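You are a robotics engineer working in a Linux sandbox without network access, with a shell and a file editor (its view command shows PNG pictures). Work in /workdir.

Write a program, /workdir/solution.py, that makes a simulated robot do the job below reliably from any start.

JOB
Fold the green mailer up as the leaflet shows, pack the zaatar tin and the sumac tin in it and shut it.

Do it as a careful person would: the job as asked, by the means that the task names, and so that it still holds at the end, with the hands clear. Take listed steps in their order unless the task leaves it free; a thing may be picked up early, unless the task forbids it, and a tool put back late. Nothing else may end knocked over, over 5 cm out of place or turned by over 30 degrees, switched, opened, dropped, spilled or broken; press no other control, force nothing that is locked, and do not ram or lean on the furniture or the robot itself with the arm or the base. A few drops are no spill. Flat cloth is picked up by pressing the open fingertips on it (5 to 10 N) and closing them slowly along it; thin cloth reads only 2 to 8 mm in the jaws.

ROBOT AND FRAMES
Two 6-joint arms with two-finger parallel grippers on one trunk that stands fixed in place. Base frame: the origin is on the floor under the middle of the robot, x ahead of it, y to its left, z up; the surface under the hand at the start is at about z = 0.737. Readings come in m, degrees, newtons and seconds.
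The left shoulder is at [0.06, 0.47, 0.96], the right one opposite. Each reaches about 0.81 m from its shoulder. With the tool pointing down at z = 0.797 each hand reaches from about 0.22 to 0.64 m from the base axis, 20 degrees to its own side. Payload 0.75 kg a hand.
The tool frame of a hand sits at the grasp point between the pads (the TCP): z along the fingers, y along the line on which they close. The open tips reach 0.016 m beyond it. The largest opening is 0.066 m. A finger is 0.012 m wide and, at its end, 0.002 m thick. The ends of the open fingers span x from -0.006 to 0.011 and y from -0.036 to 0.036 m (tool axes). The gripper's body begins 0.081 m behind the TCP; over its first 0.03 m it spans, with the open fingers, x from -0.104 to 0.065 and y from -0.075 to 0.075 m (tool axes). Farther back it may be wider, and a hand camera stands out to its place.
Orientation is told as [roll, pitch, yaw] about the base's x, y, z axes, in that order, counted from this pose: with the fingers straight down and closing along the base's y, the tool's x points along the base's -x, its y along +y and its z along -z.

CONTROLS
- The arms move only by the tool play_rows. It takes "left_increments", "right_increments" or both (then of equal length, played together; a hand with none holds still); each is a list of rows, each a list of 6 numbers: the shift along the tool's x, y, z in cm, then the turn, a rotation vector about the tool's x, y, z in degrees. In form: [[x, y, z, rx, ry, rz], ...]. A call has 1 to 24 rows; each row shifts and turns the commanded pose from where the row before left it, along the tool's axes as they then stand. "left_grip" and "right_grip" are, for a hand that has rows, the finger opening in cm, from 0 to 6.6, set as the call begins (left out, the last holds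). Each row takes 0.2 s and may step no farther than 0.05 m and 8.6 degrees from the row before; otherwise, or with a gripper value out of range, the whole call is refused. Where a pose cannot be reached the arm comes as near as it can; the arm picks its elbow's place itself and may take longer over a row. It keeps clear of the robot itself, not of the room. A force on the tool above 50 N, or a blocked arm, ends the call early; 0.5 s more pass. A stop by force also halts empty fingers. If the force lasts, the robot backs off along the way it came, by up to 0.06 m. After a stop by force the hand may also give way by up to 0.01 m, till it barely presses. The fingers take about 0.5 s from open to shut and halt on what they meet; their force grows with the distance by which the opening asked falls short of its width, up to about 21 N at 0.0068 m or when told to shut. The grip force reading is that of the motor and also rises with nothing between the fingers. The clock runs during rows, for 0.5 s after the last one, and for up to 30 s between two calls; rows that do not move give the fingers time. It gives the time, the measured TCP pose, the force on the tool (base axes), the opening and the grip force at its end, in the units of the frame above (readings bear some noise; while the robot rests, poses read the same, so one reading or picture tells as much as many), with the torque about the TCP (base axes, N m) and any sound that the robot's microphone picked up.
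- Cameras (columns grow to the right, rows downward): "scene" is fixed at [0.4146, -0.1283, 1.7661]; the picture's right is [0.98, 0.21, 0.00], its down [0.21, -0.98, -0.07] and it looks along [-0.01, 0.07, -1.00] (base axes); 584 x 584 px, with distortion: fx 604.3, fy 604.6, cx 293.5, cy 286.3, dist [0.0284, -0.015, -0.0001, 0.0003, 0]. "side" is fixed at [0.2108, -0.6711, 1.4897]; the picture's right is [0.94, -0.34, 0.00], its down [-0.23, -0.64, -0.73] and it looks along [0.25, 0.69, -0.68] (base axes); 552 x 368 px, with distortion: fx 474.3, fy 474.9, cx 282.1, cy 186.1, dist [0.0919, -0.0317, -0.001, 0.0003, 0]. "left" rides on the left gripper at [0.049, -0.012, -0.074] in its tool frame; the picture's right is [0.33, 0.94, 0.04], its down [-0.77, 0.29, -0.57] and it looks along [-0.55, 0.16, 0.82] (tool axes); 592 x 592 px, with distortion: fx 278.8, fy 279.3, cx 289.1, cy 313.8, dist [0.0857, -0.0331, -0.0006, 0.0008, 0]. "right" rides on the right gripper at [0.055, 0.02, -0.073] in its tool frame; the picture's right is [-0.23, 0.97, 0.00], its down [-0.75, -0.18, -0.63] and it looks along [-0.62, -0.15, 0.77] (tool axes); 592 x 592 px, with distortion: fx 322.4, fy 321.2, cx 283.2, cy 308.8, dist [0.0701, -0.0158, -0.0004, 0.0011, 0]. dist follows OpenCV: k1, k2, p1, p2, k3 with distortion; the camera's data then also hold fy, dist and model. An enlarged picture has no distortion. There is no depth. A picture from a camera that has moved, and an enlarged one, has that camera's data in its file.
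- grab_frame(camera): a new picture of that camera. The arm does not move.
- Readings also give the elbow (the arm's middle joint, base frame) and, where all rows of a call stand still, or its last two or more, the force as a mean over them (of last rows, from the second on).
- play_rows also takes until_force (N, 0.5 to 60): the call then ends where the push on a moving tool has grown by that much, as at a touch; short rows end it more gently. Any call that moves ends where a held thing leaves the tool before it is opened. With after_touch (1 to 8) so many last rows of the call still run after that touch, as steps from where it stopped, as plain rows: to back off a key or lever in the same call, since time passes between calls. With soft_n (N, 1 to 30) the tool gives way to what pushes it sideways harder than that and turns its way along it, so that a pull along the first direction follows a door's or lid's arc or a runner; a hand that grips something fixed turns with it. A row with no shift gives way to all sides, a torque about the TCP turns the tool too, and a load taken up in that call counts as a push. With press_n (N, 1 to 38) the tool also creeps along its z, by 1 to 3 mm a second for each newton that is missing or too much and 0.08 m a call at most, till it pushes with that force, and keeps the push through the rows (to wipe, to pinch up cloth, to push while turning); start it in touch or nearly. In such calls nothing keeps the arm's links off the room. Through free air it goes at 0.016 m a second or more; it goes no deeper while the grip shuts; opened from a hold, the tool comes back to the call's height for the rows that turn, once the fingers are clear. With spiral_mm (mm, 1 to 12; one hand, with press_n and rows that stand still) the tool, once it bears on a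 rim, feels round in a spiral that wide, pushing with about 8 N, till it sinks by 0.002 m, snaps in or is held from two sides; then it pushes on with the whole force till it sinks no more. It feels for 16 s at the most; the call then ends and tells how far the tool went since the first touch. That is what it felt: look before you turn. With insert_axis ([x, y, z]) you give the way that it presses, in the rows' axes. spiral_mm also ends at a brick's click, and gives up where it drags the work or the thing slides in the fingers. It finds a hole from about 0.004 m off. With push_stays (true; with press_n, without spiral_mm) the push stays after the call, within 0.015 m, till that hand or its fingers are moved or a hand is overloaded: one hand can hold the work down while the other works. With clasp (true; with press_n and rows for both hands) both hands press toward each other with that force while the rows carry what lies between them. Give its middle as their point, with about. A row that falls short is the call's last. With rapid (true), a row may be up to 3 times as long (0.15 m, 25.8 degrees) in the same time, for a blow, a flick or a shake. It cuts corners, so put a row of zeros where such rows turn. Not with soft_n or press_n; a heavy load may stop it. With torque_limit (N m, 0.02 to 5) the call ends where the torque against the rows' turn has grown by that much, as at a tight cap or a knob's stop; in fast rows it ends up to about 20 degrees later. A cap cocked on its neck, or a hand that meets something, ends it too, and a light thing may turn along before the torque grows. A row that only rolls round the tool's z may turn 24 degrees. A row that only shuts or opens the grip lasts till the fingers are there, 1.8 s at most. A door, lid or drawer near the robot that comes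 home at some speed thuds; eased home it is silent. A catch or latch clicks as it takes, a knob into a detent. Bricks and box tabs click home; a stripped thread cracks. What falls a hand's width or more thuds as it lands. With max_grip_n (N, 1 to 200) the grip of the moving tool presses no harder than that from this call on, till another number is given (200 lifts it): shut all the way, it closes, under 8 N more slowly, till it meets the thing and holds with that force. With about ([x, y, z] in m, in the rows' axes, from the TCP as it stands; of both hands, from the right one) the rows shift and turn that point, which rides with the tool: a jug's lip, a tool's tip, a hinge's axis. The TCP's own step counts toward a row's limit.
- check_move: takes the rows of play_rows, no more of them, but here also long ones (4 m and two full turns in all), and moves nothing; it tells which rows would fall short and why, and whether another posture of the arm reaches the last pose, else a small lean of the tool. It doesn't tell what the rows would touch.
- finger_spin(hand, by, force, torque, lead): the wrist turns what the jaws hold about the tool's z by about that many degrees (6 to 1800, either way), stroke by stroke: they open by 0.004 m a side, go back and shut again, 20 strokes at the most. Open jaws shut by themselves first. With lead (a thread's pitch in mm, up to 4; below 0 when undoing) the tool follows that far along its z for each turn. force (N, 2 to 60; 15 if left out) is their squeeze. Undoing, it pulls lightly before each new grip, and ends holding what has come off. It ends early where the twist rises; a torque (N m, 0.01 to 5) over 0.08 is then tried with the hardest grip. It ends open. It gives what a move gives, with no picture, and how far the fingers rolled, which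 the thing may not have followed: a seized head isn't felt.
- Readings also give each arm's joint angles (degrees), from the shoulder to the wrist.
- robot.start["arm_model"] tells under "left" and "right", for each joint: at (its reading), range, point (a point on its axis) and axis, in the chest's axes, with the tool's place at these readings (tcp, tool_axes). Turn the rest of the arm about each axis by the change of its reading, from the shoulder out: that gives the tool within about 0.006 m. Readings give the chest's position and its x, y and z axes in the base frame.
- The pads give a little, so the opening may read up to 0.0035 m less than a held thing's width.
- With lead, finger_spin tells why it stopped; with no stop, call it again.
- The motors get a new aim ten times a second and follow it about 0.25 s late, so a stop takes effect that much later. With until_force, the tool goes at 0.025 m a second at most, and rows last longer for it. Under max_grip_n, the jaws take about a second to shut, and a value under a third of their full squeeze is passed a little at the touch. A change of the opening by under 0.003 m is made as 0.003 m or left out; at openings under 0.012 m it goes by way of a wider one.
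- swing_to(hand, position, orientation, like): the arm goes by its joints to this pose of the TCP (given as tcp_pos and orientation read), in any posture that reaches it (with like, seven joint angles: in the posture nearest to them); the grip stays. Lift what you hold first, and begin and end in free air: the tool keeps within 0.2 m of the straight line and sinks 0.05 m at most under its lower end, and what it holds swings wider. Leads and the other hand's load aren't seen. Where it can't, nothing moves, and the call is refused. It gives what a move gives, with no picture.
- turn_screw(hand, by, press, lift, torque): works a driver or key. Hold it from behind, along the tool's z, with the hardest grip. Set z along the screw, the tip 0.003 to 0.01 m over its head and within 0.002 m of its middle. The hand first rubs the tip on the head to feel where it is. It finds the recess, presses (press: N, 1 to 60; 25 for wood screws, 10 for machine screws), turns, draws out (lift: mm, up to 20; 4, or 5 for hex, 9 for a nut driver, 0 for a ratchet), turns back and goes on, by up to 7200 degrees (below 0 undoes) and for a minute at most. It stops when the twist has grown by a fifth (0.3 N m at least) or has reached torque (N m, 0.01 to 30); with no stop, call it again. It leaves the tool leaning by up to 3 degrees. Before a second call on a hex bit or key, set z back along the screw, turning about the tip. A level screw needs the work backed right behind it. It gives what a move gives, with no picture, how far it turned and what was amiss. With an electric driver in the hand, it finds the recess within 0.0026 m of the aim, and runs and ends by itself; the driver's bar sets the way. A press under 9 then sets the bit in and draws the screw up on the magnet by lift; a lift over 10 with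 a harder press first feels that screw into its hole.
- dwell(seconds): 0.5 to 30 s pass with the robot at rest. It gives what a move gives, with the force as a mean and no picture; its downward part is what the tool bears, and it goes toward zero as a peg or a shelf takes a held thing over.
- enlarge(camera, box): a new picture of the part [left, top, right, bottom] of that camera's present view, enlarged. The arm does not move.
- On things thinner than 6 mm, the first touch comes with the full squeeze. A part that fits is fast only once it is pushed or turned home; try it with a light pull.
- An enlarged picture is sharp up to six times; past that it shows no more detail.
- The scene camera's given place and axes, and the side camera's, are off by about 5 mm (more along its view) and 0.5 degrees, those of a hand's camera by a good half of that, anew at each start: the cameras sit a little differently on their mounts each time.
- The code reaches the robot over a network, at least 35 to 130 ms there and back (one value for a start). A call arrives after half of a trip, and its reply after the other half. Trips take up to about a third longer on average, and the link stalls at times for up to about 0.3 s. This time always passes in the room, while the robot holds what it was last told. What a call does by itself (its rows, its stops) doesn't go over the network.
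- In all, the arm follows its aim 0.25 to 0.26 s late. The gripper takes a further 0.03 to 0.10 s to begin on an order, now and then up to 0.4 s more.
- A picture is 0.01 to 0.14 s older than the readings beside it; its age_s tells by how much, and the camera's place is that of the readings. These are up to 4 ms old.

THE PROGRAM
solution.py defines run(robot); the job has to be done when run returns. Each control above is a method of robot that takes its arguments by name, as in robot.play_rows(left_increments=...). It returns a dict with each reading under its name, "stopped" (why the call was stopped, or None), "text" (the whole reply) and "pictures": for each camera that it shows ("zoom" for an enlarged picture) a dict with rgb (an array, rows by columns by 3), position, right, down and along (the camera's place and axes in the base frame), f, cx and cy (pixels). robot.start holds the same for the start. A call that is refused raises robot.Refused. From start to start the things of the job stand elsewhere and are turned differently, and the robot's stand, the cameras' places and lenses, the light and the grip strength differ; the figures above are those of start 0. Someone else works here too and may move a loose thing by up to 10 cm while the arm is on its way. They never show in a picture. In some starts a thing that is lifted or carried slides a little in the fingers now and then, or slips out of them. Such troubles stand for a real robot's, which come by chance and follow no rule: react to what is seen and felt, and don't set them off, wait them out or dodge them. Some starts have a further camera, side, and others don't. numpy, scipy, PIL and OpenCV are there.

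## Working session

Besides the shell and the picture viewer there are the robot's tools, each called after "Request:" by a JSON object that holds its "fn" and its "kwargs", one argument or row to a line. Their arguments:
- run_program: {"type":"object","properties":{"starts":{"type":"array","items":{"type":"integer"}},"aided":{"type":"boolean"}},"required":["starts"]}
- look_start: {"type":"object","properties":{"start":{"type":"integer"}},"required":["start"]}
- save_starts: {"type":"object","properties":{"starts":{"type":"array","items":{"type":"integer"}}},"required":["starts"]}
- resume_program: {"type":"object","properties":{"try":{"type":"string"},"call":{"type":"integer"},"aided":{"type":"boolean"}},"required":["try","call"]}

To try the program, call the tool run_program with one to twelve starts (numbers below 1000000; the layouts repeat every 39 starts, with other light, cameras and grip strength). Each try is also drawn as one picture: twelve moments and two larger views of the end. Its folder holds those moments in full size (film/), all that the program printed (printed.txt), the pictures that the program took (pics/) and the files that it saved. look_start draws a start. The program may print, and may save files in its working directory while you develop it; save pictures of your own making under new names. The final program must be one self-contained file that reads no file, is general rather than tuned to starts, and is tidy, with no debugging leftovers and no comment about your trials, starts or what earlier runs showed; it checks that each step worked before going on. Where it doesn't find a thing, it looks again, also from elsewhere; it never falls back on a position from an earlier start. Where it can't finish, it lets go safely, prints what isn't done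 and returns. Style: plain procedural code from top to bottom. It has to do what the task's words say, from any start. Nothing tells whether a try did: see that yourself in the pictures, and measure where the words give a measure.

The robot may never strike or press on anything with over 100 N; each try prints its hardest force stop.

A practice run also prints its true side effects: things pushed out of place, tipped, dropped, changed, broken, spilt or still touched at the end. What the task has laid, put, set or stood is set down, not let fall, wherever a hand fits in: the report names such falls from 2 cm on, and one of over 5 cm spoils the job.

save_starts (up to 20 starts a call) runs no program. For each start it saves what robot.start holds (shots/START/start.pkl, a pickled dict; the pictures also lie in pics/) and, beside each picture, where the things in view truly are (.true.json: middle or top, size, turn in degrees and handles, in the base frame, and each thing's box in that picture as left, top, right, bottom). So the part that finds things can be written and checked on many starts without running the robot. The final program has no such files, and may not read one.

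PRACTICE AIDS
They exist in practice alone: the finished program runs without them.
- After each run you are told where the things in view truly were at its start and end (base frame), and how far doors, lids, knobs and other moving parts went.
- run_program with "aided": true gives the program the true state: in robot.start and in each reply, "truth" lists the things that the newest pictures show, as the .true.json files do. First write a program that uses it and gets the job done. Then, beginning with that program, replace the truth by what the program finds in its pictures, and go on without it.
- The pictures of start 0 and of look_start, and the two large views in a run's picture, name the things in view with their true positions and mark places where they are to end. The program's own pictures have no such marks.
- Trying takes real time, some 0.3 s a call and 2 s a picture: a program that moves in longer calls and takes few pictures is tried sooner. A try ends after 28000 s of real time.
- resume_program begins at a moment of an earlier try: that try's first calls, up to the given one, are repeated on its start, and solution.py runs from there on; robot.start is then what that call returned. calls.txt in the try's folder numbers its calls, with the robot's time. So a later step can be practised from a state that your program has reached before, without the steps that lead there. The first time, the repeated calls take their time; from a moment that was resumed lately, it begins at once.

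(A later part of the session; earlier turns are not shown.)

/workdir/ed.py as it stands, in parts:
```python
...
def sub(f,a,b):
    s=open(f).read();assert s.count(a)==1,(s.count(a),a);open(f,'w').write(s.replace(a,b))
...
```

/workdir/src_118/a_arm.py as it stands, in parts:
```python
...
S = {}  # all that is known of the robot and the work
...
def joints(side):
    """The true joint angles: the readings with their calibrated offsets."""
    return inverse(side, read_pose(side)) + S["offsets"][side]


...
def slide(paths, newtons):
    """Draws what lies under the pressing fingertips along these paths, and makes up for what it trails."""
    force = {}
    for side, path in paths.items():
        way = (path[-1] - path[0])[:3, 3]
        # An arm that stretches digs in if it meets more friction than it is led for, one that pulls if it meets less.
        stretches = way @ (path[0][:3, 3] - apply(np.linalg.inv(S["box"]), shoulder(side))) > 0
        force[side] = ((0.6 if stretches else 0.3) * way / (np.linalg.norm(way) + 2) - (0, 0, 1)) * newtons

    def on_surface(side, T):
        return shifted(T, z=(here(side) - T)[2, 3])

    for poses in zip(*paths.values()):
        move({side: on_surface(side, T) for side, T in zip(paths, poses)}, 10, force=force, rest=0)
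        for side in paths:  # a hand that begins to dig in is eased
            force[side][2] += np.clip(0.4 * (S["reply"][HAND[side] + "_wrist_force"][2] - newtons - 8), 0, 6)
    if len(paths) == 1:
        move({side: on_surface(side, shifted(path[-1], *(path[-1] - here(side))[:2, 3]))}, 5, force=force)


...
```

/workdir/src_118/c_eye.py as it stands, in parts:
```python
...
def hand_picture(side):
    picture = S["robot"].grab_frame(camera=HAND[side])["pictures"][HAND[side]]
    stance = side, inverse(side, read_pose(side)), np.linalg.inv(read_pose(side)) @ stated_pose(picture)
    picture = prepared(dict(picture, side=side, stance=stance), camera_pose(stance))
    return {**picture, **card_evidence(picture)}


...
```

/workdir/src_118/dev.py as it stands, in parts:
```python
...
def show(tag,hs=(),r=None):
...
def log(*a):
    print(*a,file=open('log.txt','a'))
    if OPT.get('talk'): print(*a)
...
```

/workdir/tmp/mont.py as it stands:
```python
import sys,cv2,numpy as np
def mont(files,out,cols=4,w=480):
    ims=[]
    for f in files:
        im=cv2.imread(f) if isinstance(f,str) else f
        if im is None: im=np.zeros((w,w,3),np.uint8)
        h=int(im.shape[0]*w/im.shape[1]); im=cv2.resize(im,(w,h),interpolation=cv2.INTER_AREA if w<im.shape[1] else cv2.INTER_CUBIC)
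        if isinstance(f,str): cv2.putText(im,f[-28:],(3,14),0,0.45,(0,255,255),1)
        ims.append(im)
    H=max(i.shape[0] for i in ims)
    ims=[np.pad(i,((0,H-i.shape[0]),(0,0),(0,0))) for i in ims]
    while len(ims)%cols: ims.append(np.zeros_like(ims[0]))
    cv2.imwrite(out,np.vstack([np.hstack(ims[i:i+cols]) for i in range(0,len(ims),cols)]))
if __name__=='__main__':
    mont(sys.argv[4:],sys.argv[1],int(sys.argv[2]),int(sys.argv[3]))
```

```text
start 319: the program ran to its end; ended at 1171 s after 1023 calls; force stops 0; side effects: none; picture: runs/118_start319/film.png
truly, at the start (base frame, m): green mailer middle [0.296, -0.164, 0.741], turned -62.0 degrees; zaatar tin middle [0.29, 0.142, 0.764], turned -161.0 degrees; green mailer inside top [0.3, -0.163, 0.742], turned -62.0 degrees; sumac tin middle [0.378, 0.143, 0.765], turned 136.0 degrees; narrow beech board middle [0.346, 0.138, 0.745], turned -85.0 degrees; green mailer left lid wing middle [0.401, 0.007, 0.741], turned to 0.0 degrees (shut 90.0, open 0.0); green mailer left back ear middle [0.317, -0.022, 0.741], turned to 0.0 degrees (shut 90.0, open 0.0); green mailer left inner wall middle [0.211, -0.004, 0.741], turned to 0.0 degrees (shut 90.0, open 0.0); green mailer left wall top middle [0.225, -0.03, 0.741], turned to 0.0 degrees (shut 90.0, open 0.0); green mailer left outer wall middle [0.239, -0.058, 0.741], turned to -0.0 degrees (shut 90.0, open 0.0); green mailer right back ear middle [0.426, -0.227, 0.741], turned to 0.0 degrees (shut 90.0, open 0.0); green mailer right wall top middle [0.368, -0.298, 0.741], turned to 0.0 degrees (shut 90.0, open 0.0); green mailer right outer wall middle [0.353, -0.271, 0.741], turned to -0.0 degrees (shut 90.0, open 0.0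); green mailer right inner wall middle [0.382, -0.325, 0.741], turned to 0.0 degrees (shut 90.0, open 0.0); green mailer lid middle [0.448, -0.084, 0.741], turned to -0.0 degrees (shut 90.0, open 0.0); green mailer back wall middle [0.373, -0.124, 0.741], turned to -0.0 degrees (shut 90.0, open 0.0)
truly, at the end (base frame, m): green mailer middle [0.365, -0.066, 0.741], turned -92.0 degrees; zaatar tin middle [0.371, -0.103, 0.757], turned 137.0 degrees; green mailer inside top [0.369, -0.066, 0.742], turned -92.0 degrees; sumac tin middle [0.367, -0.031, 0.757], turned 72.0 degrees; green mailer right wall top middle [0.361, -0.156, 0.796], turned to 85.2 degrees (shut 90.0, open 0.0); green mailer right outer wall middle [0.361, -0.159, 0.769], turned to 89.5 degrees (shut 90.0, open 0.0); green mailer right front ear middle [0.328, -0.155, 0.767], turned to 89.5 degrees (shut 90.0, open 0.0); green mailer right inner wall middle [0.362, -0.152, 0.769], turned to 94.0 degrees (shut 90.0, open 0.0); green mailer right lid wing middle [0.362, -0.148, 0.773], turned to 88.9 degrees (shut 90.0, open 0.0); green mailer right back ear middle [0.394, -0.157, 0.767], turned to 89.5 degrees (shut 90.0, open 0.0); narrow beech board middle [0.361, 0.142, 0.745], turned -84.0 degrees; green mailer lid middle [0.366, -0.066, 0.793], turned to 91.3 degrees (shut 90.0, open 0.0); green mailer front wall middle [0.306, -0.064, 0.768], turned to 89.3 degrees (shut 90.0, open 0.0); green mailer tuck flap middle [0.309, -0.064, 0.767], turned to 88.3 degrees (shut 90.0, open 0.0); green mailer back wall middle [0.423, -0.068, 0.768], turned to 91.0 degrees (shut 90.0, open 0.0); kitchen roll middle [0.676, -0.531, 0.854], turned -172.0 degrees
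truly, parts that move: green mailer left lid wing turns from 90 (shut) to 0 (open) degrees: 0 at the start, -0.3 to 102.3 on the way, 88.8 at the end; green mailer left back ear turns from 90 (shut) to 0 (open) degrees: 0 at the start, -0.8 to 159.5 on the way, 89.5 at the end; green mailer left inner wall turns from 90 (shut) to 0 (open) degrees: 0 at the start, 0 to 109.3 on the way, 90.7 at the end; green mailer left wall top turns from 90 (shut) to 0 (open) degrees: 0 at the start, -0.3 to 90.7 on the way, 88.6 at the end; green mailer left outer wall turns from 90 (shut) to 0 (open) degrees: -0 at the start, -0.5 to 90.5 on the way, 89.5 at the end; green mailer right back ear turns from 90 (shut) to 0 (open) degrees: 0 at the start, -1 to 162.3 on the way, 89.5 at the end; green mailer right wall top turns from 90 (shut) to 0 (open) degrees: 0 at the start, -0.1 to 90.2 on the way, 85.2 at the end; green mailer right outer wall turns from 90 (shut) to 0 (open) degrees: -0 at the start, -0 to 91.5 on the way, 89.5 at the end

start 323: the program ran to its end; ended at 1188 s after 1019 calls; force stops 0; side effects: none; picture: runs/118_start323/film.png
truly, at the start (base frame, m): green mailer middle [0.341, -0.102, 0.736], turned -108.0 degrees; zaatar tin middle [0.439, 0.183, 0.758], turned 54.0 degrees; green mailer inside top [0.345, -0.104, 0.738], turned -108.0 degrees; sumac tin middle [0.35, 0.179, 0.758], turned 45.0 degrees; green mailer back wall middle [0.424, -0.129, 0.736], turned to -0.0 degrees (shut 90.0, open 0.0); green mailer right back ear middle [0.388, -0.239, 0.736], turned to 0.0 degrees (shut 90.0, open 0.0); green mailer right outer wall middle [0.305, -0.218, 0.736], turned to -0.0 degrees (shut 90.0, open 0.0); green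 mailer right wall top middle [0.296, -0.247, 0.736], turned to 0.0 degrees (shut 90.0, open 0.0); green mailer right lid wing middle [0.476, -0.252, 0.736], turned to 0.0 degrees (shut 90.0, open 0.0); green mailer lid middle [0.505, -0.154, 0.736], turned to -0.0 degrees (shut 90.0, open 0.0); green mailer right inner wall middle [0.287, -0.276, 0.736], turned to 0.0 degrees (shut 90.0, open 0.0); green mailer front wall middle [0.259, -0.077, 0.736], turned to 0.0 degrees (shut 90.0, open 0.0); green mailer right front ear middle [0.225, -0.187, 0.736], turned to -0.0 degrees (shut 90.0, open 0.0); green mailer left back ear middle [0.458, -0.018, 0.736], turned to 0.0 degrees (shut 90.0, open 0.0); green mailer left outer wall middle [0.378, 0.013, 0.736], turned to -0.0 degrees (shut 90.0, open 0.0); green mailer left lid wing middle [0.537, -0.057, 0.736], turned to 0.0 degrees (shut 90.0, open 0.0)
truly, at the end (base frame, m): green mailer middle [0.374, -0.009, 0.736], turned -93.0 degrees; zaatar tin middle [0.381, -0.047, 0.752], turned -17.0 degrees; green mailer inside top [0.378, -0.009, 0.738], turned -93.0 degrees; sumac tin middle [0.381, 0.026, 0.752], turned -27.0 degrees; narrow beech board middle [0.413, 0.176, 0.74], turned -94.0 degrees; green mailer right wall top middle [0.37, -0.099, 0.791], turned to 92.9 degrees (shut 90.0, open 0.0); green mailer right outer wall middle [0.37, -0.102, 0.764], turned to 89.5 degrees (shut 90.0, open 0.0); green mailer right front ear middle [0.336, -0.097, 0.763], turned to 89.5 degrees (shut 90.0, open 0.0); green mailer left wall top middle [0.378, 0.082, 0.791], turned to 91.1 degrees (shut 90.0, open 0.0); green mailer right inner wall middle [0.37, -0.095, 0.764], turned to 86.3 degrees (shut 90.0, open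 0.0); green mailer right lid wing middle [0.37, -0.091, 0.769], turned to 88.8 degrees (shut 90.0, open 0.0); green mailer right back ear middle [0.402, -0.1, 0.762], turned to 89.5 degrees (shut 90.0, open 0.0); green mailer left front ear middle [0.345, 0.083, 0.763], turned to 89.5 degrees (shut 90.0, open 0.0); green mailer left outer wall middle [0.378, 0.085, 0.764], turned to 89.5 degrees (shut 90.0, open 0.0); green mailer left inner wall middle [0.378, 0.078, 0.764], turned to 88.1 degrees (shut 90.0, open 0.0); green mailer left lid wing middle [0.377, 0.074, 0.769], turned to 88.8 degrees (shut 90.0, open 0.0)
truly, parts that move: green mailer back wall turns from 90 (shut) to 0 (open) degrees: -0 at the start, -0 to 92.3 on the way, 91.4 at the end; green mailer right back ear turns from 90 (shut) to 0 (open) degrees: 0 at the start, -1.4 to 171.9 on the way, 89.5 at the end; green mailer right outer wall turns from 90 (shut) to 0 (open) degrees: -0 at the start, -0 to 91.8 on the way, 89.5 at the end; green mailer right wall top turns from 90 (shut) to 0 (open) degrees: 0 at the start, -0.2 to 94.2 on the way, 92.9 at the end; green mailer right lid wing turns from 90 (shut) to 0 (open) degrees: 0 at the start, -0.2 to 99.8 on the way, 88.8 at the end; green mailer lid turns from 90 (shut) to 0 (open) degrees: -0 at the start, -1.9 to 90.9 on the way, 90.9 at the end; green mailer right inner wall turns from 90 (shut) to 0 (open) degrees: 0 at the start, 0 to 109.4 on the way, 86.3 at the end; green mailer front wall turns from 90 (shut) to 0 (open) degrees: 0 at the start, 0 to 90.3 on the way, 89.1 at the end

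start 326: the program ran to its end; ended at 1282 s after 1066 calls; force stops 0; side effects: none; picture: runs/118_start326/film.png
truly, at the start (base frame, m): green mailer middle [0.316, -0.231, 0.745], turned -84.0 degrees; zaatar tin middle [0.403, 0.087, 0.768], turned -52.0 degrees; green mailer inside top [0.32, -0.231, 0.746], turned -84.0 degrees; sumac tin middle [0.327, 0.116, 0.768], turned -46.0 degrees; narrow beech board middle [0.376, 0.086, 0.749], turned -95.0 degrees; green mailer left inner wall middle [0.296, -0.05, 0.745], turned to 0.0 degrees (shut 90.0, open 0.0); green mailer left wall top middle [0.3, -0.08, 0.745], turned to 0.0 degrees (shut 90.0, open 0.0); green mailer left back ear middle [0.388, -0.107, 0.745], turned to 0.0 degrees (shut 90.0, open 0.0); green mailer left outer wall middle [0.303, -0.111, 0.745], turned to -0.0 degrees (shut 90.0, open 0.0); green mailer left lid wing middle [0.477, -0.111, 0.745], turned to 0.0 degrees (shut 90.0, open 0.0); green mailer right outer wall middle [0.329, -0.352, 0.745], turned to -0.0 degrees (shut 90.0, open 0.0); green mailer right wall top middle [0.332, -0.382, 0.745], turned to 0.0 degrees (shut 90.0, open 0.0); green mailer right back ear middle [0.413, -0.337, 0.745], turned to 0.0 degrees (shut 90.0, open 0.0); green mailer left front ear middle [0.219, -0.125, 0.745], turned to -0.0 degrees (shut 90.0, open 0.0); green mailer right inner wall middle [0.335, -0.412, 0.745], turned to 0.0 degrees (shut 90.0, open 0.0); green mailer right front ear middle [0.244, -0.356, 0.745], turned to -0.0 degrees (shut 90.0, open 0.0)
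truly, at the end (base frame, m): green mailer middle [0.364, -0.112, 0.745], turned -93.0 degrees; zaatar tin middle [0.368, -0.154, 0.761], turned -165.0 degrees; green mailer inside top [0.368, -0.112, 0.746], turned -93.0 degrees; sumac tin middle [0.369, -0.079, 0.761], turned -119.0 degrees; green mailer right wall top middle [0.358, -0.202, 0.8], turned to 85.7 degrees (shut 90.0, open 0.0); green mailer right outer wall middle [0.358, -0.205, 0.773], turned to 89.5 degrees (shut 90.0, open 0.0); green mailer right front ear middle [0.325, -0.2, 0.772], turned to 89.5 degrees (shut 90.0, open 0.0); green mailer right lid wing middle [0.358, -0.194, 0.777], turned to 88.8 degrees (shut 90.0, open 0.0); green mailer right inner wall middle [0.358, -0.198, 0.773], turned to 93.5 degrees (shut 90.0, open 0.0); green mailer right back ear middle [0.391, -0.204, 0.771], turned to 89.5 degrees (shut 90.0, open 0.0); green mailer lid middle [0.364, -0.112, 0.798], turned to 90.9 degrees (shut 90.0, open 0.0); green mailer front wall middle [0.304, -0.109, 0.772], turned to 89.1 degrees (shut 90.0, open 0.0); green mailer tuck flap middle [0.307, -0.109, 0.771], turned to 88.6 degrees (shut 90.0, open 0.0); green mailer back wall middle [0.422, -0.116, 0.773], turned to 91.3 degrees (shut 90.0, open 0.0); narrow beech board middle [0.353, 0.1, 0.749], turned -95.0 degrees; green mailer left wall top middle [0.369, -0.022, 0.8], turned to 89.1 degrees (shut 90.0, open 0.0)
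truly, parts that move: green mailer left inner wall turns from 90 (shut) to 0 (open) degrees: 0 at the start, 0 to 110.7 on the way, 90.2 at the end; green mailer left wall top turns from 90 (shut) to 0 (open) degrees: 0 at the start, -0.3 to 91.3 on the way, 89.1 at the end; green mailer left back ear turns from 90 (shut) to 0 (open) degrees: 0 at the start, -1.1 to 161.4 on the way, 89.5 at the end; green mailer left outer wall turns from 90 (shut) to 0 (open) degrees: -0 at the start, -0.6 to 90.5 on the way, 89.5 at the end; green mailer left lid wing turns from 90 (shut) to 0 (open) degrees: 0 at the start, -0.1 to 102 on the way, 88.8 at the end; green mailer right outer wall turns from 90 (shut) to 0 (open) degrees: -0 at the start, -0 to 90.5 on the way, 89.5 at the end; green mailer right wall top turns from 90 (shut) to 0 (open) degrees: 0 at the start, -0.1 to 91.2 on the way, 85.7 at the end; green mailer right back ear turns from 90 (shut) to 0 (open) degrees: 0 at the start, -1.3 to 165.7 on the way, 89.5 at the end

start 329: the program ran to its end; ended at 1164 s after 1020 calls; force stops 0; side effects: none; picture: runs/118_start329/film.png
truly, at the start (base frame, m): green mailer middle [0.304, 0.02, 0.733], turned -49.0 degrees; zaatar tin middle [0.228, 0.294, 0.755], turned -81.0 degrees; green mailer inside top [0.307, 0.023, 0.734], turned -49.0 degrees; sumac tin middle [0.294, 0.312, 0.755], turned 126.0 degrees; green mailer front wall middle [0.239, -0.036, 0.733], turned to 0.0 degrees (shut 90.0, open 0.0); narrow beech board middle [0.27, 0.296, 0.736], turned -80.0 degrees; green mailer right outer wall middle [0.384, -0.071, 0.733], turned to -0.0 degrees (shut 90.0, open 0.0); green mailer back wall middle [0.37,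 0.077, 0.733], turned to -0.0 degrees (shut 90.0, open 0.0); green mailer right front ear middle [0.316, -0.123, 0.733], turned to -0.0 degrees (shut 90.0, open 0.0); green mailer left outer wall middle [0.225, 0.112, 0.733], turned to -0.0 degrees (shut 90.0, open 0.0); green mailer left lid wing middle [0.368, 0.211, 0.733], turned to 0.0 degrees (shut 90.0, open 0.0); green mailer left front ear middle [0.164, 0.052, 0.733], turned to -0.0 degrees (shut 90.0, open 0.0); green mailer right wall top middle [0.404, -0.094, 0.733], turned to 0.0 degrees (shut 90.0, open 0.0); green mailer right back ear middle [0.445, -0.011, 0.733], turned to 0.0 degrees (shut 90.0, open 0.0); green mailer left wall top middle [0.205, 0.135, 0.733], turned to 0.0 degrees (shut 90.0, open 0.0); green mailer left back ear middle [0.293, 0.164, 0.733], turned to 0.0 degrees (shut 90.0, open 0.0)
truly, at the end (base frame, m): green mailer middle [0.378, 0.0, 0.733], turned -94.0 degrees; zaatar tin middle [0.38, -0.037, 0.749], turned -143.0 degrees; green mailer inside top [0.382, 0.0, 0.734], turned -94.0 degrees; sumac tin middle [0.382, 0.037, 0.749], turned 63.0 degrees; narrow beech board middle [0.286, 0.29, 0.736], turned -80.0 degrees; lunch carrier frame middle [0.454, 0.588, 0.826], turned -172.0 degrees; green mailer right wall top middle [0.371, -0.09, 0.788], turned to 85.9 degrees (shut 90.0, open 0.0); green mailer left wall top middle [0.385, 0.09, 0.788], turned to 93.3 degrees (shut 90.0, open 0.0); green mailer right outer wall middle [0.371, -0.093, 0.761], turned to 89.5 degrees (shut 90.0, open 0.0); green mailer right front ear middle [0.338, -0.087, 0.76], turned to 89.5 degrees (shut 90.0, open 0.0); green mailer right inner wall middle [0.372, -0.086, 0.761],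 turned to 93.3 degrees (shut 90.0, open 0.0); green mailer right back ear middle [0.404, -0.092, 0.759], turned to 89.5 degrees (shut 90.0, open 0.0); green mailer right lid wing middle [0.372, -0.082, 0.766], turned to 88.8 degrees (shut 90.0, open 0.0); green mailer left front ear middle [0.351, 0.093, 0.76], turned to 89.5 degrees (shut 90.0, open 0.0); green mailer left outer wall middle [0.385, 0.093, 0.761], turned to 89.5 degrees (shut 90.0, open 0.0); green mailer left inner wall middle [0.384, 0.086, 0.761], turned to 86.0 degrees (shut 90.0, open 0.0)
truly, parts that move: green mailer front wall turns from 90 (shut) to 0 (open) degrees: 0 at the start, 0 to 90 on the way, 89.1 at the end; green mailer right outer wall turns from 90 (shut) to 0 (open) degrees: -0 at the start, -0 to 90.5 on the way, 89.5 at the end; green mailer back wall turns from 90 (shut) to 0 (open) degrees: -0 at the start, -0 to 92.3 on the way, 91.3 at the end; green mailer right front ear turns from 90 (shut) to 0 (open) degrees: -0 at the start, -0 to 172 on the way, 89.5 at the end; green mailer left outer wall turns from 90 (shut) to 0 (open) degrees: -0 at the start, -0.9 to 90.5 on the way, 89.5 at the end; green mailer left lid wing turns from 90 (shut) to 0 (open) degrees: 0 at the start, -0.7 to 101.6 on the way, 88.8 at the end; green mailer left front ear turns from 90 (shut) to 0 (open) degrees: -0 at the start, -0 to 172 on the way, 89.5 at the end; green mailer right wall top turns from 90 (shut) to 0 (open) degrees: 0 at the start, -0.2 to 90.1 on the way, 85.9 at the end

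start 333: the program ran to its end; ended at 1120 s after 977 calls; force stops 0; side effects: none; picture: runs/118_start333/film.png
truly, at the start (base frame, m): green mailer middle [0.335, -0.129, 0.744], turned -82.0 degrees; zaatar tin middle [0.322, 0.228, 0.765], turned -87.0 degrees; green mailer inside top [0.339, -0.128, 0.745], turned -82.0 degrees; sumac tin middle [0.442, 0.224, 0.765], turned 115.0 degrees; narrow beech board middle [0.383, 0.21, 0.747], turned -86.0 degrees; green mailer left inner wall middle [0.31, 0.051, 0.744], turned to 0.0 degrees (shut 90.0, open 0.0); green mailer left wall top middle [0.314, 0.021, 0.744], turned to 0.0 degrees (shut 90.0, open 0.0); green mailer back wall middle [0.421, -0.117, 0.744], turned to -0.0 degrees (shut 90.0, open 0.0); green mailer left back ear middle [0.403, -0.002, 0.744], turned to 0.0 degrees (shut 90.0, open 0.0); green mailer front wall middle [0.25, -0.141, 0.744], turned to 0.0 degrees (shut 90.0, open 0.0); green mailer left outer wall middle [0.318, -0.009, 0.744], turned to -0.0 degrees (shut 90.0, open 0.0); green mailer right outer wall middle [0.353, -0.249, 0.744], turned to -0.0 degrees (shut 90.0, open 0.0); green mailer left front ear middle [0.235, -0.026, 0.744], turned to -0.0 degrees (shut 90.0, open 0.0); green mailer left lid wing middle [0.492, -0.003, 0.744], turned to 0.0 degrees (shut 90.0, open 0.0); green mailer right back ear middle [0.436, -0.232, 0.744], turned to 0.0 degrees (shut 90.0, open 0.0); green mailer right front ear middle [0.267, -0.256, 0.744], turned to -0.0 degrees (shut 90.0, open 0.0)
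truly, at the end (base frame, m): green mailer middle [0.37, -0.002, 0.744], turned -92.0 degrees; zaatar tin middle [0.372, -0.04, 0.758], turned -150.0 degrees; green mailer inside top [0.374, -0.002, 0.745], turned -92.0 degrees; sumac tin middle [0.377, 0.035, 0.758], turned 51.0 degrees; narrow beech board middle [0.389, 0.213, 0.747], turned -86.0 degrees; green mailer right wall top middle [0.367, -0.092, 0.799], turned to 92.0 degrees (shut 90.0, open 0.0); green mailer left wall top middle [0.373, 0.088, 0.799], turned to 93.4 degrees (shut 90.0, open 0.0); green mailer right outer wall middle [0.367, -0.095, 0.772], turned to 89.5 degrees (shut 90.0, open 0.0); green mailer right front ear middle [0.334, -0.091, 0.77], turned to 89.5 degrees (shut 90.0, open 0.0); green mailer right inner wall middle [0.367, -0.088, 0.772], turned to 87.3 degrees (shut 90.0, open 0.0); green mailer right lid wing middle [0.367, -0.084, 0.776], turned to 88.8 degrees (shut 90.0, open 0.0); green mailer right back ear middle [0.399, -0.093, 0.77], turned to 89.5 degrees (shut 90.0, open 0.0); green mailer left front ear middle [0.34, 0.089, 0.77], turned to 89.5 degrees (shut 90.0, open 0.0); green mailer left outer wall middle [0.373, 0.092, 0.772], turned to 89.5 degrees (shut 90.0, open 0.0); green mailer left inner wall middle [0.373, 0.085, 0.771], turned to 85.8 degrees (shut 90.0, open 0.0); green mailer left lid wing middle [0.373, 0.081, 0.776], turned to 88.8 degrees (shut 90.0, open 0.0)
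truly, parts that move: green mailer left inner wall turns from 90 (shut) to 0 (open) degrees: 0 at the start, 0 to 109.6 on the way, 85.8 at the end; green mailer left wall top turns from 90 (shut) to 0 (open) degrees: 0 at the start, -0.4 to 94.9 on the way, 93.4 at the end; green mailer back wall turns from 90 (shut) to 0 (open) degrees: -0 at the start, -0 to 92.3 on the way, 91.2 at the end; green mailer left back ear turns from 90 (shut) to 0 (open) degrees: 0 at the start, -1.2 to 165.8 on the way, 89.5 at the end; green mailer front wall turns from 90 (shut) to 0 (open) degrees: 0 at the start, 0 to 90.5 on the way, 89.2 at the end; green mailer left outer wall turns from 90 (shut) to 0 (open) degrees: -0 at the start, -1.1 to 90.5 on the way, 89.5 at the end; green mailer right outer wall turns from 90 (shut) to 0 (open) degrees: -0 at the start, -0 to 94.4 on the way, 89.5 at the end; green mailer left front ear turns from 90 (shut) to 0 (open) degrees: -0 at the start, -0 to 172 on the way, 89.5 at the end

start 335: the program ran to its end; ended at 1175 s after 1021 calls; force stops 0; side effects: none; picture: runs/118_start335/film.png
truly, at the start (base frame, m): green mailer middle [0.267, -0.259, 0.739], turned -118.0 degrees; zaatar tin middle [0.306, 0.048, 0.762], turned -79.0 degrees; green mailer inside top [0.27, -0.261, 0.741], turned -118.0 degrees; sumac tin middle [0.377, 0.065, 0.762], turned 155.0 degrees; narrow beech board middle [0.351, 0.053, 0.743], turned 120.0 degrees; green mailer left front ear middle [0.246, -0.117, 0.739], turned to -0.0 degrees (shut 90.0, open 0.0); green mailer left inner wall middle [0.352, -0.098, 0.739], turned to 0.0 degrees (shut 90.0, open 0.0); green mailer left wall top middle [0.338, -0.125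, 0.739], turned to 0.0 degrees (shut 90.0, open 0.0); green mailer left outer wall middle [0.323, -0.152, 0.739], turned to -0.0 degrees (shut 90.0, open 0.0); green mailer right lid wing middle [0.372, -0.43, 0.739], turned to 0.0 degrees (shut 90.0, open 0.0); green mailer lid middle [0.418, -0.34, 0.739], turned to -0.0 degrees (shut 90.0, open 0.0); green mailer right back ear middle [0.288, -0.402, 0.739], turned to 0.0 degrees (shut 90.0, open 0.0); green mailer tuck flap middle [0.49, -0.378, 0.739], turned to -0.0 degrees (shut 90.0, open 0.0); green mailer back wall middle [0.343, -0.3, 0.739], turned to -0.0 degrees (shut 90.0, open 0.0); green mailer left back ear middle [0.396, -0.197, 0.739], turned to 0.0 degrees (shut 90.0, open 0.0); green mailer front wall middle [0.191, -0.219, 0.739], turned to 0.0 degrees (shut 90.0, open 0.0)
truly, at the end (base frame, m): green mailer middle [0.364, -0.189, 0.739], turned -93.0 degrees; zaatar tin middle [0.369, -0.241, 0.755], turned -148.0 degrees; green mailer inside top [0.368, -0.189, 0.741], turned -93.0 degrees; sumac tin middle [0.372, -0.154, 0.755], turned 90.0 degrees; green mailer right wall top middle [0.359, -0.279, 0.794], turned to 87.3 degrees (shut 90.0, open 0.0); green mailer right outer wall middle [0.358, -0.282, 0.767], turned to 89.5 degrees (shut 90.0, open 0.0); green mailer right lid wing middle [0.359, -0.271, 0.772], turned to 88.8 degrees (shut 90.0, open 0.0); green mailer right front ear middle [0.325, -0.277, 0.766], turned to 89.5 degrees (shut 90.0, open 0.0); green mailer right inner wall middle [0.359, -0.275, 0.767], turned to 92.0 degrees (shut 90.0, open 0.0); green mailer right back ear middle [0.391, -0.281, 0.765], turned to 89.5 degrees (shut 90.0, open 0.0); green mailer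 lid middle [0.364, -0.189, 0.792], turned to 91.0 degrees (shut 90.0, open 0.0); green mailer front wall middle [0.304, -0.185, 0.766], turned to 89.2 degrees (shut 90.0, open 0.0); green mailer tuck flap middle [0.307, -0.186, 0.766], turned to 88.5 degrees (shut 90.0, open 0.0); green mailer back wall middle [0.422, -0.192, 0.767], turned to 91.2 degrees (shut 90.0, open 0.0); green mailer left wall top middle [0.369, -0.099, 0.794], turned to 92.7 degrees (shut 90.0, open 0.0); green mailer left lid wing middle [0.368, -0.106, 0.772], turned to 88.8 degrees (shut 90.0, open 0.0)
truly, parts that move: green mailer left front ear turns from 90 (shut) to 0 (open) degrees: -0 at the start, -0 to 171.2 on the way, 89.5 at the end; green mailer left inner wall turns from 90 (shut) to 0 (open) degrees: 0 at the start, 0 to 109.6 on the way, 86.5 at the end; green mailer left wall top turns from 90 (shut) to 0 (open) degrees: 0 at the start, -0.5 to 94.1 on the way, 92.7 at the end; green mailer left outer wall turns from 90 (shut) to 0 (open) degrees: -0 at the start, -1 to 90.5 on the way, 89.5 at the end; green mailer right lid wing turns from 90 (shut) to 0 (open) degrees: 0 at the start, -0.3 to 99.6 on the way, 88.8 at the end; green mailer lid turns from 90 (shut) to 0 (open) degrees: -0 at the start, -0.1 to 91 on the way, 91 at the end; green mailer right back ear turns from 90 (shut) to 0 (open) degrees: 0 at the start, -1.3 to 166.8 on the way, 89.5 at the end; green mailer tuck flap turns from 90 (shut) to 0 (open) degrees: -0 at the start, -1.4 to 124.7 on the way, 88.5 at the end

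start 336: the program ran to its end; ended at 1122 s after 965 calls; force stops 0; side effects: none; picture: runs/118_start336/film.png
truly, at the start (base frame, m): green mailer middle [0.341, -0.036, 0.748], turned -39.0 degrees; zaatar tin middle [0.26, 0.318, 0.771], turned -7.0 degrees; green mailer inside top [0.343, -0.033, 0.75], turned -39.0 degrees; sumac tin middle [0.225, 0.217, 0.771], turned 160.0 degrees; green mailer back wall middle [0.395, 0.031, 0.748], turned to -0.0 degrees (shut 90.0, open 0.0); green mailer front wall middle [0.287, -0.104, 0.748], turned to 0.0 degrees (shut 90.0, open 0.0); green mailer left outer wall middle [0.246, 0.039, 0.748], turned to -0.0 degrees (shut 90.0, open 0.0); green mailer left back ear middle [0.304, 0.103, 0.748], turned to 0.0 degrees (shut 90.0, open 0.0); green mailer right outer wall middle [0.435, -0.112, 0.748], turned to -0.0 degrees (shut 90.0, open 0.0); spray bottle middle [0.479, 0.541, 0.881], turned 80.0 degrees; green mailer right back ear middle [0.485, -0.042, 0.748], turned to 0.0 degrees (shut 90.0, open 0.0); green mailer left wall top middle [0.222, 0.059, 0.748], turned to 0.0 degrees (shut 90.0, open 0.0); green mailer lid middle [0.448, 0.097, 0.748], turned to -0.0 degrees (shut 90.0, open 0.0); green mailer left front ear middle [0.197, -0.03, 0.748], turned to -0.0 degrees (shut 90.0, open 0.0); green mailer right wall top middle [0.459, -0.131, 0.748], turned to 0.0 degrees (shut 90.0, open 0.0); green mailer right front ear middle [0.378, -0.175, 0.748], turned to -0.0 degrees (shut 90.0, open 0.0)
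truly, at the end (base frame, m): green mailer middle [0.375, 0.001, 0.748], turned -96.0 degrees; zaatar tin middle [0.373, -0.035, 0.764], turned -69.0 degrees; green mailer inside top [0.379, 0.001, 0.75], turned -96.0 degrees; sumac tin middle [0.383, 0.034, 0.764], turned 95.0 degrees; spray bottle middle [0.479, 0.541, 0.881], turned 80.0 degrees; narrow beech board middle [0.253, 0.258, 0.752], turned -25.0 degrees; green mailer left wall top middle [0.384, 0.091, 0.803], turned to 84.8 degrees (shut 90.0, open 0.0); green mailer right wall top middle [0.366, -0.089, 0.803], turned to 87.0 degrees (shut 90.0, open 0.0); green mailer left front ear middle [0.351, 0.094, 0.775], turned to 89.5 degrees (shut 90.0, open 0.0); green mailer left outer wall middle [0.385, 0.094, 0.776], turned to 89.5 degrees (shut 90.0, open 0.0); green mailer right outer wall middle [0.366, -0.092, 0.776], turned to 89.5 degrees (shut 90.0, open 0.0); green mailer left inner wall middle [0.384, 0.087, 0.777], turned to 94.4 degrees (shut 90.0, open 0.0); green mailer right front ear middle [0.333, -0.085, 0.775], turned to 89.5 degrees (shut 90.0, open 0.0); green mailer left lid wing middle [0.383, 0.083, 0.781], turned to 88.8 degrees (shut 90.0, open 0.0); green mailer right inner wall middle [0.366, -0.085, 0.776], turned to 92.3 degrees (shut 90.0, open 0.0); green mailer right back ear middle [0.398, -0.092, 0.774], turned to 89.5 degrees (shut 90.0, open 0.0)
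truly, parts that move: green mailer back wall turns from 90 (shut) to 0 (open) degrees: -0 at the start, -0.1 to 92.3 on the way, 91.2 at the end; green mailer front wall turns from 90 (shut) to 0 (open) degrees: 0 at the start, 0 to 90.1 on the way, 89.2 at the end; green mailer left outer wall turns from 90 (shut) to 0 (open) degrees: -0 at the start, -1.1 to 90.5 on the way, 89.5 at the end; green mailer left back ear turns from 90 (shut) to 0 (open) degrees: 0 at the start, -1 to 162.3 on the way, 89.5 at the end; green mailer right outer wall turns from 90 (shut) to 0 (open) degrees: -0 at the start, -0.1 to 93.8 on the way, 89.5 at the end; green mailer right back ear turns from 90 (shut) to 0 (open) degrees: 0 at the start, -1.3 to 162.2 on the way, 89.5 at the end; green mailer left wall top turns from 90 (shut) to 0 (open) degrees: 0 at the start, -0.4 to 90.8 on the way, 84.8 at the end; green mailer lid turns from 90 (shut) to 0 (open) degrees: -0 at the start, -0.6 to 91.1 on the way, 91.1 at the end
```

```bash
cd /workdir; cmp solution.py solution_118.py && echo clean; P=runs/118_start306/pics; ls $P/*.png | xargs -n1 basename | sort -n | tail -26 | tr '\n' ' '; echo; grep -v check_move runs/118_start306/calls.txt | tail -75 | awk '{printf "%s:%s:%s ", $1,$2,substr($4,1,4)}'; echo; ls runs/118_start314/pics/*.png runs/118_start314/film | xargs -n1 basename | tr '\n' ' '; echo; grep -v check_move runs/118_start314/calls.txt | awk '{printf "%s:%s:%s ", $1,$2,substr($4,1,4)}' | cut -c600-
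```

```text
clean
878_left.png 881_left.png 924_left.png 927_left.png 930_left.png 944_right.png 950_left.png 953_left.png 956_left.png 959_left.png 981_left.png 984_left.png 988_right.png 991_right.png 994_left.png 998_left.png 1001_left.png 1004_left.png 1038_left.png 1041_left.png 1044_right.png 1047_right.png 1051_left.png 1054_left.png 1057_left.png 1060_left.png 
881:973.5:play 883:976.0:play 885:981.7:play 887:983.3:play 888:984.1:swin 889:984.2:grab 891:986.9:play 893:988.9:play 894:989.0:grab 896:992.1:play 897:992.2:grab 899:994.1:play 900:994.2:grab 902:998.8:play 903:998.9:grab 905:1001.0:play 907:1002.7:play 909:1004.3:play 911:1006.0:play 913:1009.1:play 915:1012.1:play 917:1014.2:play 919:1017.4:play 921:1023.0:play 923:1024.3:play 924:1025.1:swin 925:1025.2:grab 927:1028.0:play 928:1028.1:grab 930:1032.0:play 931:1032.8:swin 932:1032.9:grab 934:1035.7:play 935:1035.8:grab 937:1038.6:play 938:1038.7:grab 940:1041.8:play 941:1041.9:grab 943:1043.7:play 944:1043.8:grab 946:1047.7:play 947:1047.8:grab 949:1049.6:play 951:1051.4:play 953:1052.5:play 955:1054.2:play 957:1059.6:play 960:1065.2:play 962:1066.5:play 964:1068.0:play 966:1069.0:play 968:1070.9:play 970:1071.8:play 972:1073.3:play 974:1076.7:play 976:1078.0:play 978:1081.1:play 980:1085.1:play 981:1085.2:grab 983:1088.0:play 984:1088.1:grab 986:1092.4:play 987:1092.5:grab 989:1095.3:play 990:1095.4:grab 992:1098.8:play 993:1098.8:grab 995:1101.7:play 996:1101.8:grab 998:1103.7:play 999:1103.8:grab 1001:1107.7:play 1002:1107.8:grab 1004:1109.2:play 1006:1112.3:play 
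000_left.png 000_right.png 000_scene.png 000_side.png 005_scene.png 008_scene.png 011_left.png 014_scene.png 017_left.png 020_left.png 024_scene.png 027_left.png 060_left.png 063_left.png 067_left.png 070_left.png 073_scene.png 076_scene.png 111_scene.png 114_left.png 117_left.png 121_left.png 124_left.png 127_scene.png 130_scene.png 165_scene.png 168_left.png 171_left.png 174_left.png 178_left.png 181_scene.png 184_scene.png film: 00_0s.png 01_10s.png 02_22s.png 03_32s.png 04_48s.png 05_61s.png 06_75s.png 07_88s.png 08_105s.png 09_113s.png 10_125s.png 11_146s.png 
8.4:play 82:59.5:play 84:60.7:play 86:62.0:play 88:63.0:play 90:64.2:play 92:67.3:play 94:68.5:play 96:71.6:play 98:73.8:play 99:74.6:swin 100:75.4:swin 101:75.5:grab 103:77.4:play 104:77.5:grab 106:79.2:play 107:79.3:grab 109:81.3:play 110:81.3:grab 112:83.1:play 113:83.2:grab 115:85.1:play 116:85.2:grab 118:87.7:play 119:87.8:grab 121:90.4:play 123:91.9:play 125:92.9:play 127:94.8:play 129:95.6:play 131:96.7:play 133:97.9:play 135:99.2:play 137:100.4:play 139:101.7:play 141:104.7:play 143:106.0:play 145:109.0:play 147:111.3:play 148:112.1:swin 149:112.8:swin 150:112.9:grab 152:114.9:play 153:115.0:grab 155:116.7:play 156:116.8:grab 158:118.8:play 159:118.8:grab 161:120.6:play 162:120.7:grab 164:122.6:play 165:122.8:grab 167:125.4:play 168:125.4:grab 170:128.1:play 172:129.5:play 174:130.6:play 176:132.4:play 178:133.3:play 180:134.3:play 182:135.6:play 184:136.8:play 186:137.7:play 188:138.9:play 190:142.0:play 192:143.2:play 194:146.3:play 
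```

```bash
cd /workdir && P=runs/118_start306/pics; python tmp/mont.py tmp/m.png 5 330 $P/950_left.png $P/959_left.png $P/981_left.png $P/998_left.png $P/1004_left.png $P/1038_left.png $P/1054_left.png $P/1057_left.png $P/1060_left.png runs/118_start306/film/11*; Q=runs/118_start314; python tmp/mont.py tmp/m2.png 3 530 $Q/pics/000_scene.png $Q/pics/076_scene.png $Q/pics/184_scene.png $Q/film/05* $Q/film/08* $Q/pics/000_side.png
```

```text
(no output)
```

View /workdir/tmp/m.png

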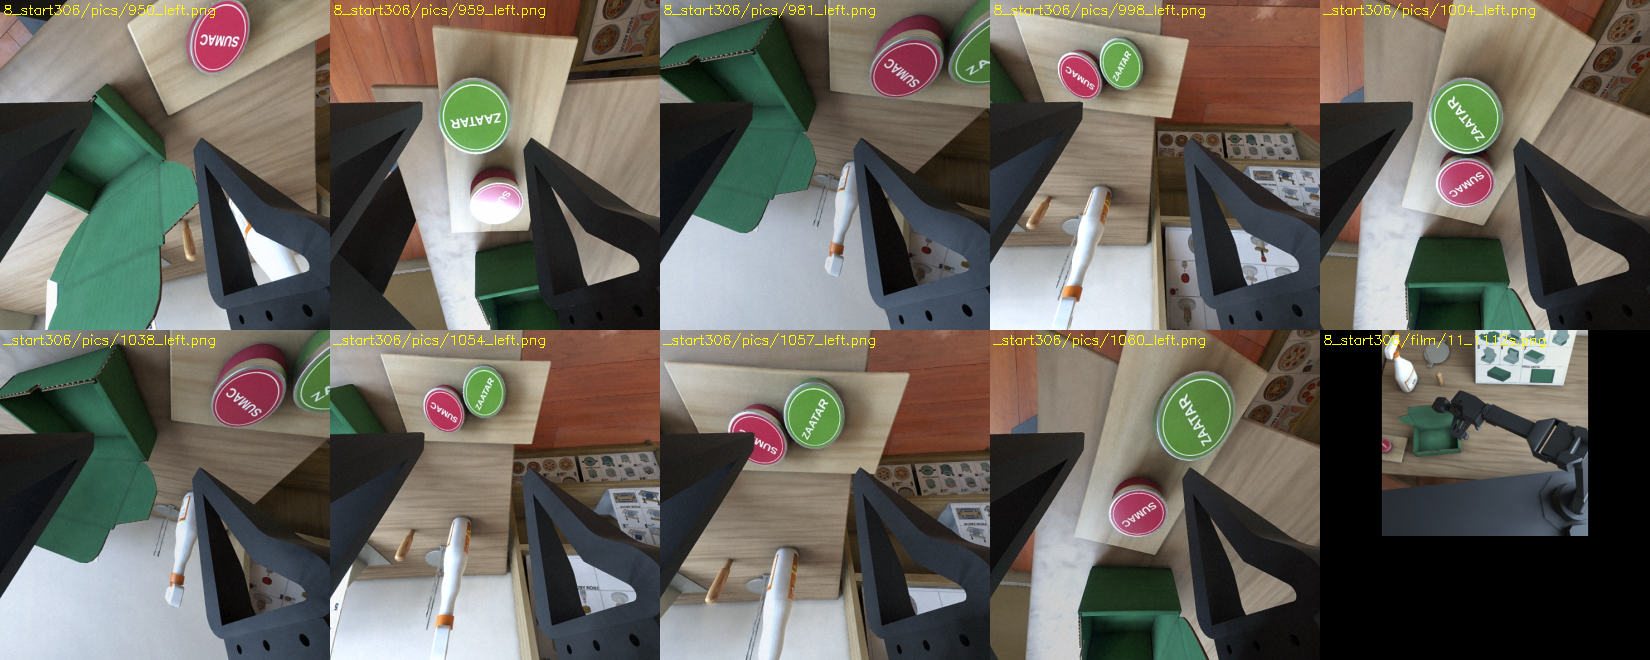

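View /workdir/tmp/m2.png

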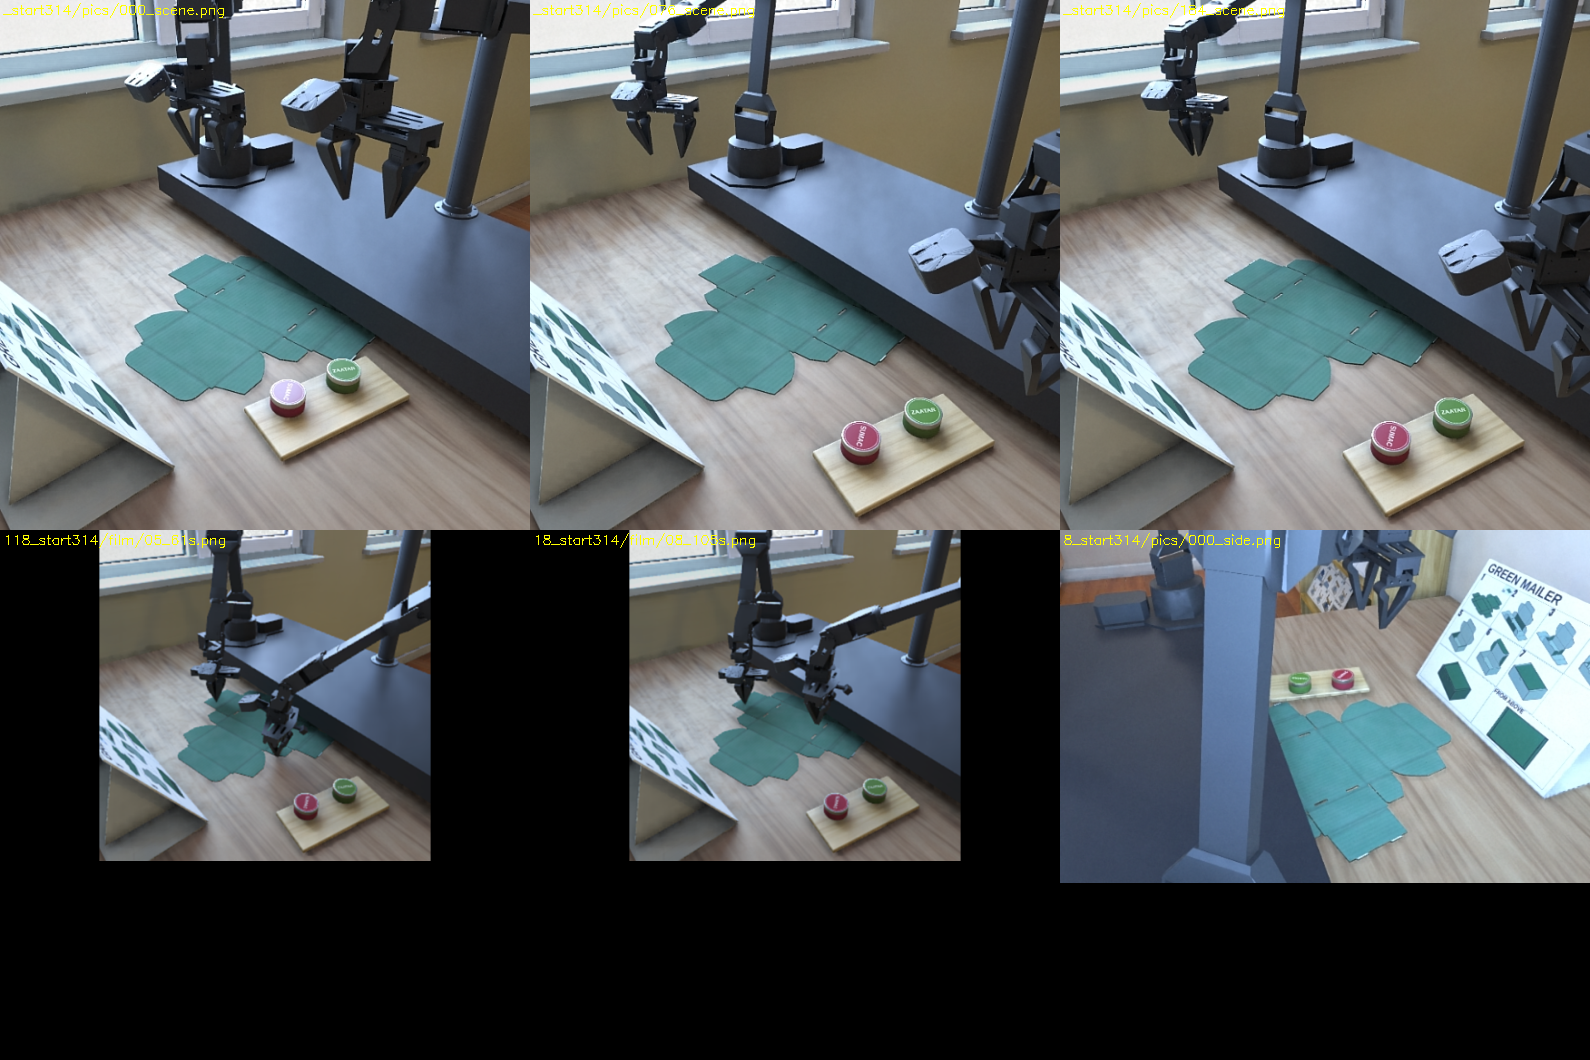

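```bash
cd /workdir && cat > tmp/e.py <<'E'
from ed import *
sub(A,'''        for side in paths:  # a hand that begins to dig in is eased
''','''        show(('sl', [force[side].round().tolist() for side in paths]), paths)  # DEV
        for side in paths:  # a hand that begins to dig in is eased
''')
E
PYTHONPATH=. python tmp/e.py; cat > tmp/x.py <<'E'
_slide=slide
def slide(paths,n):
    for g,p in paths.items(): log('path',g,(S['box']@p[0])[:3,3],(S['box']@p[-1])[:3,3],p[0][:3,3],'q',joints(g).round(),'z',(S['box']@p[0])[:3,2])
    for g in paths: hand_picture(g)
    S['robot'].grab_frame(camera='scene')
    return _slide(paths,n)
E
sh b.sh "last=0" tmp/x.py; grep -n "def failed" -A10 src/dev.py
```

```text
83:def failed(step,e):
84-    import traceback
85-    a=('FAIL t',S['reply']['t'],str(e)[:110],*[f'{t.name}:{t.lineno}' for t in traceback.extract_tb(e.__traceback__)[1:] if t.name not in('work','move','play','check')])
86-    print(*a);print(*a,file=open('log.txt','a'));S['angles'] and snap('side' if S.get('side',1) else 'scene')
87-    S['fails']=S.get('fails',0)+1
88-    if OPT.get('stop') and S['fails']>=OPT['stop']: raise SystemExit
89-OPT={}
90-def stage(robot,n):
91-    """OPT: run (state to load), first, last, set"""
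92-    if n==0: S['robot']=Spy(robot);S['side']='side' in robot.start.get('pictures',{})
93-    if n<OPT.get('first',0) or n>OPT.get('last',99): return False
```

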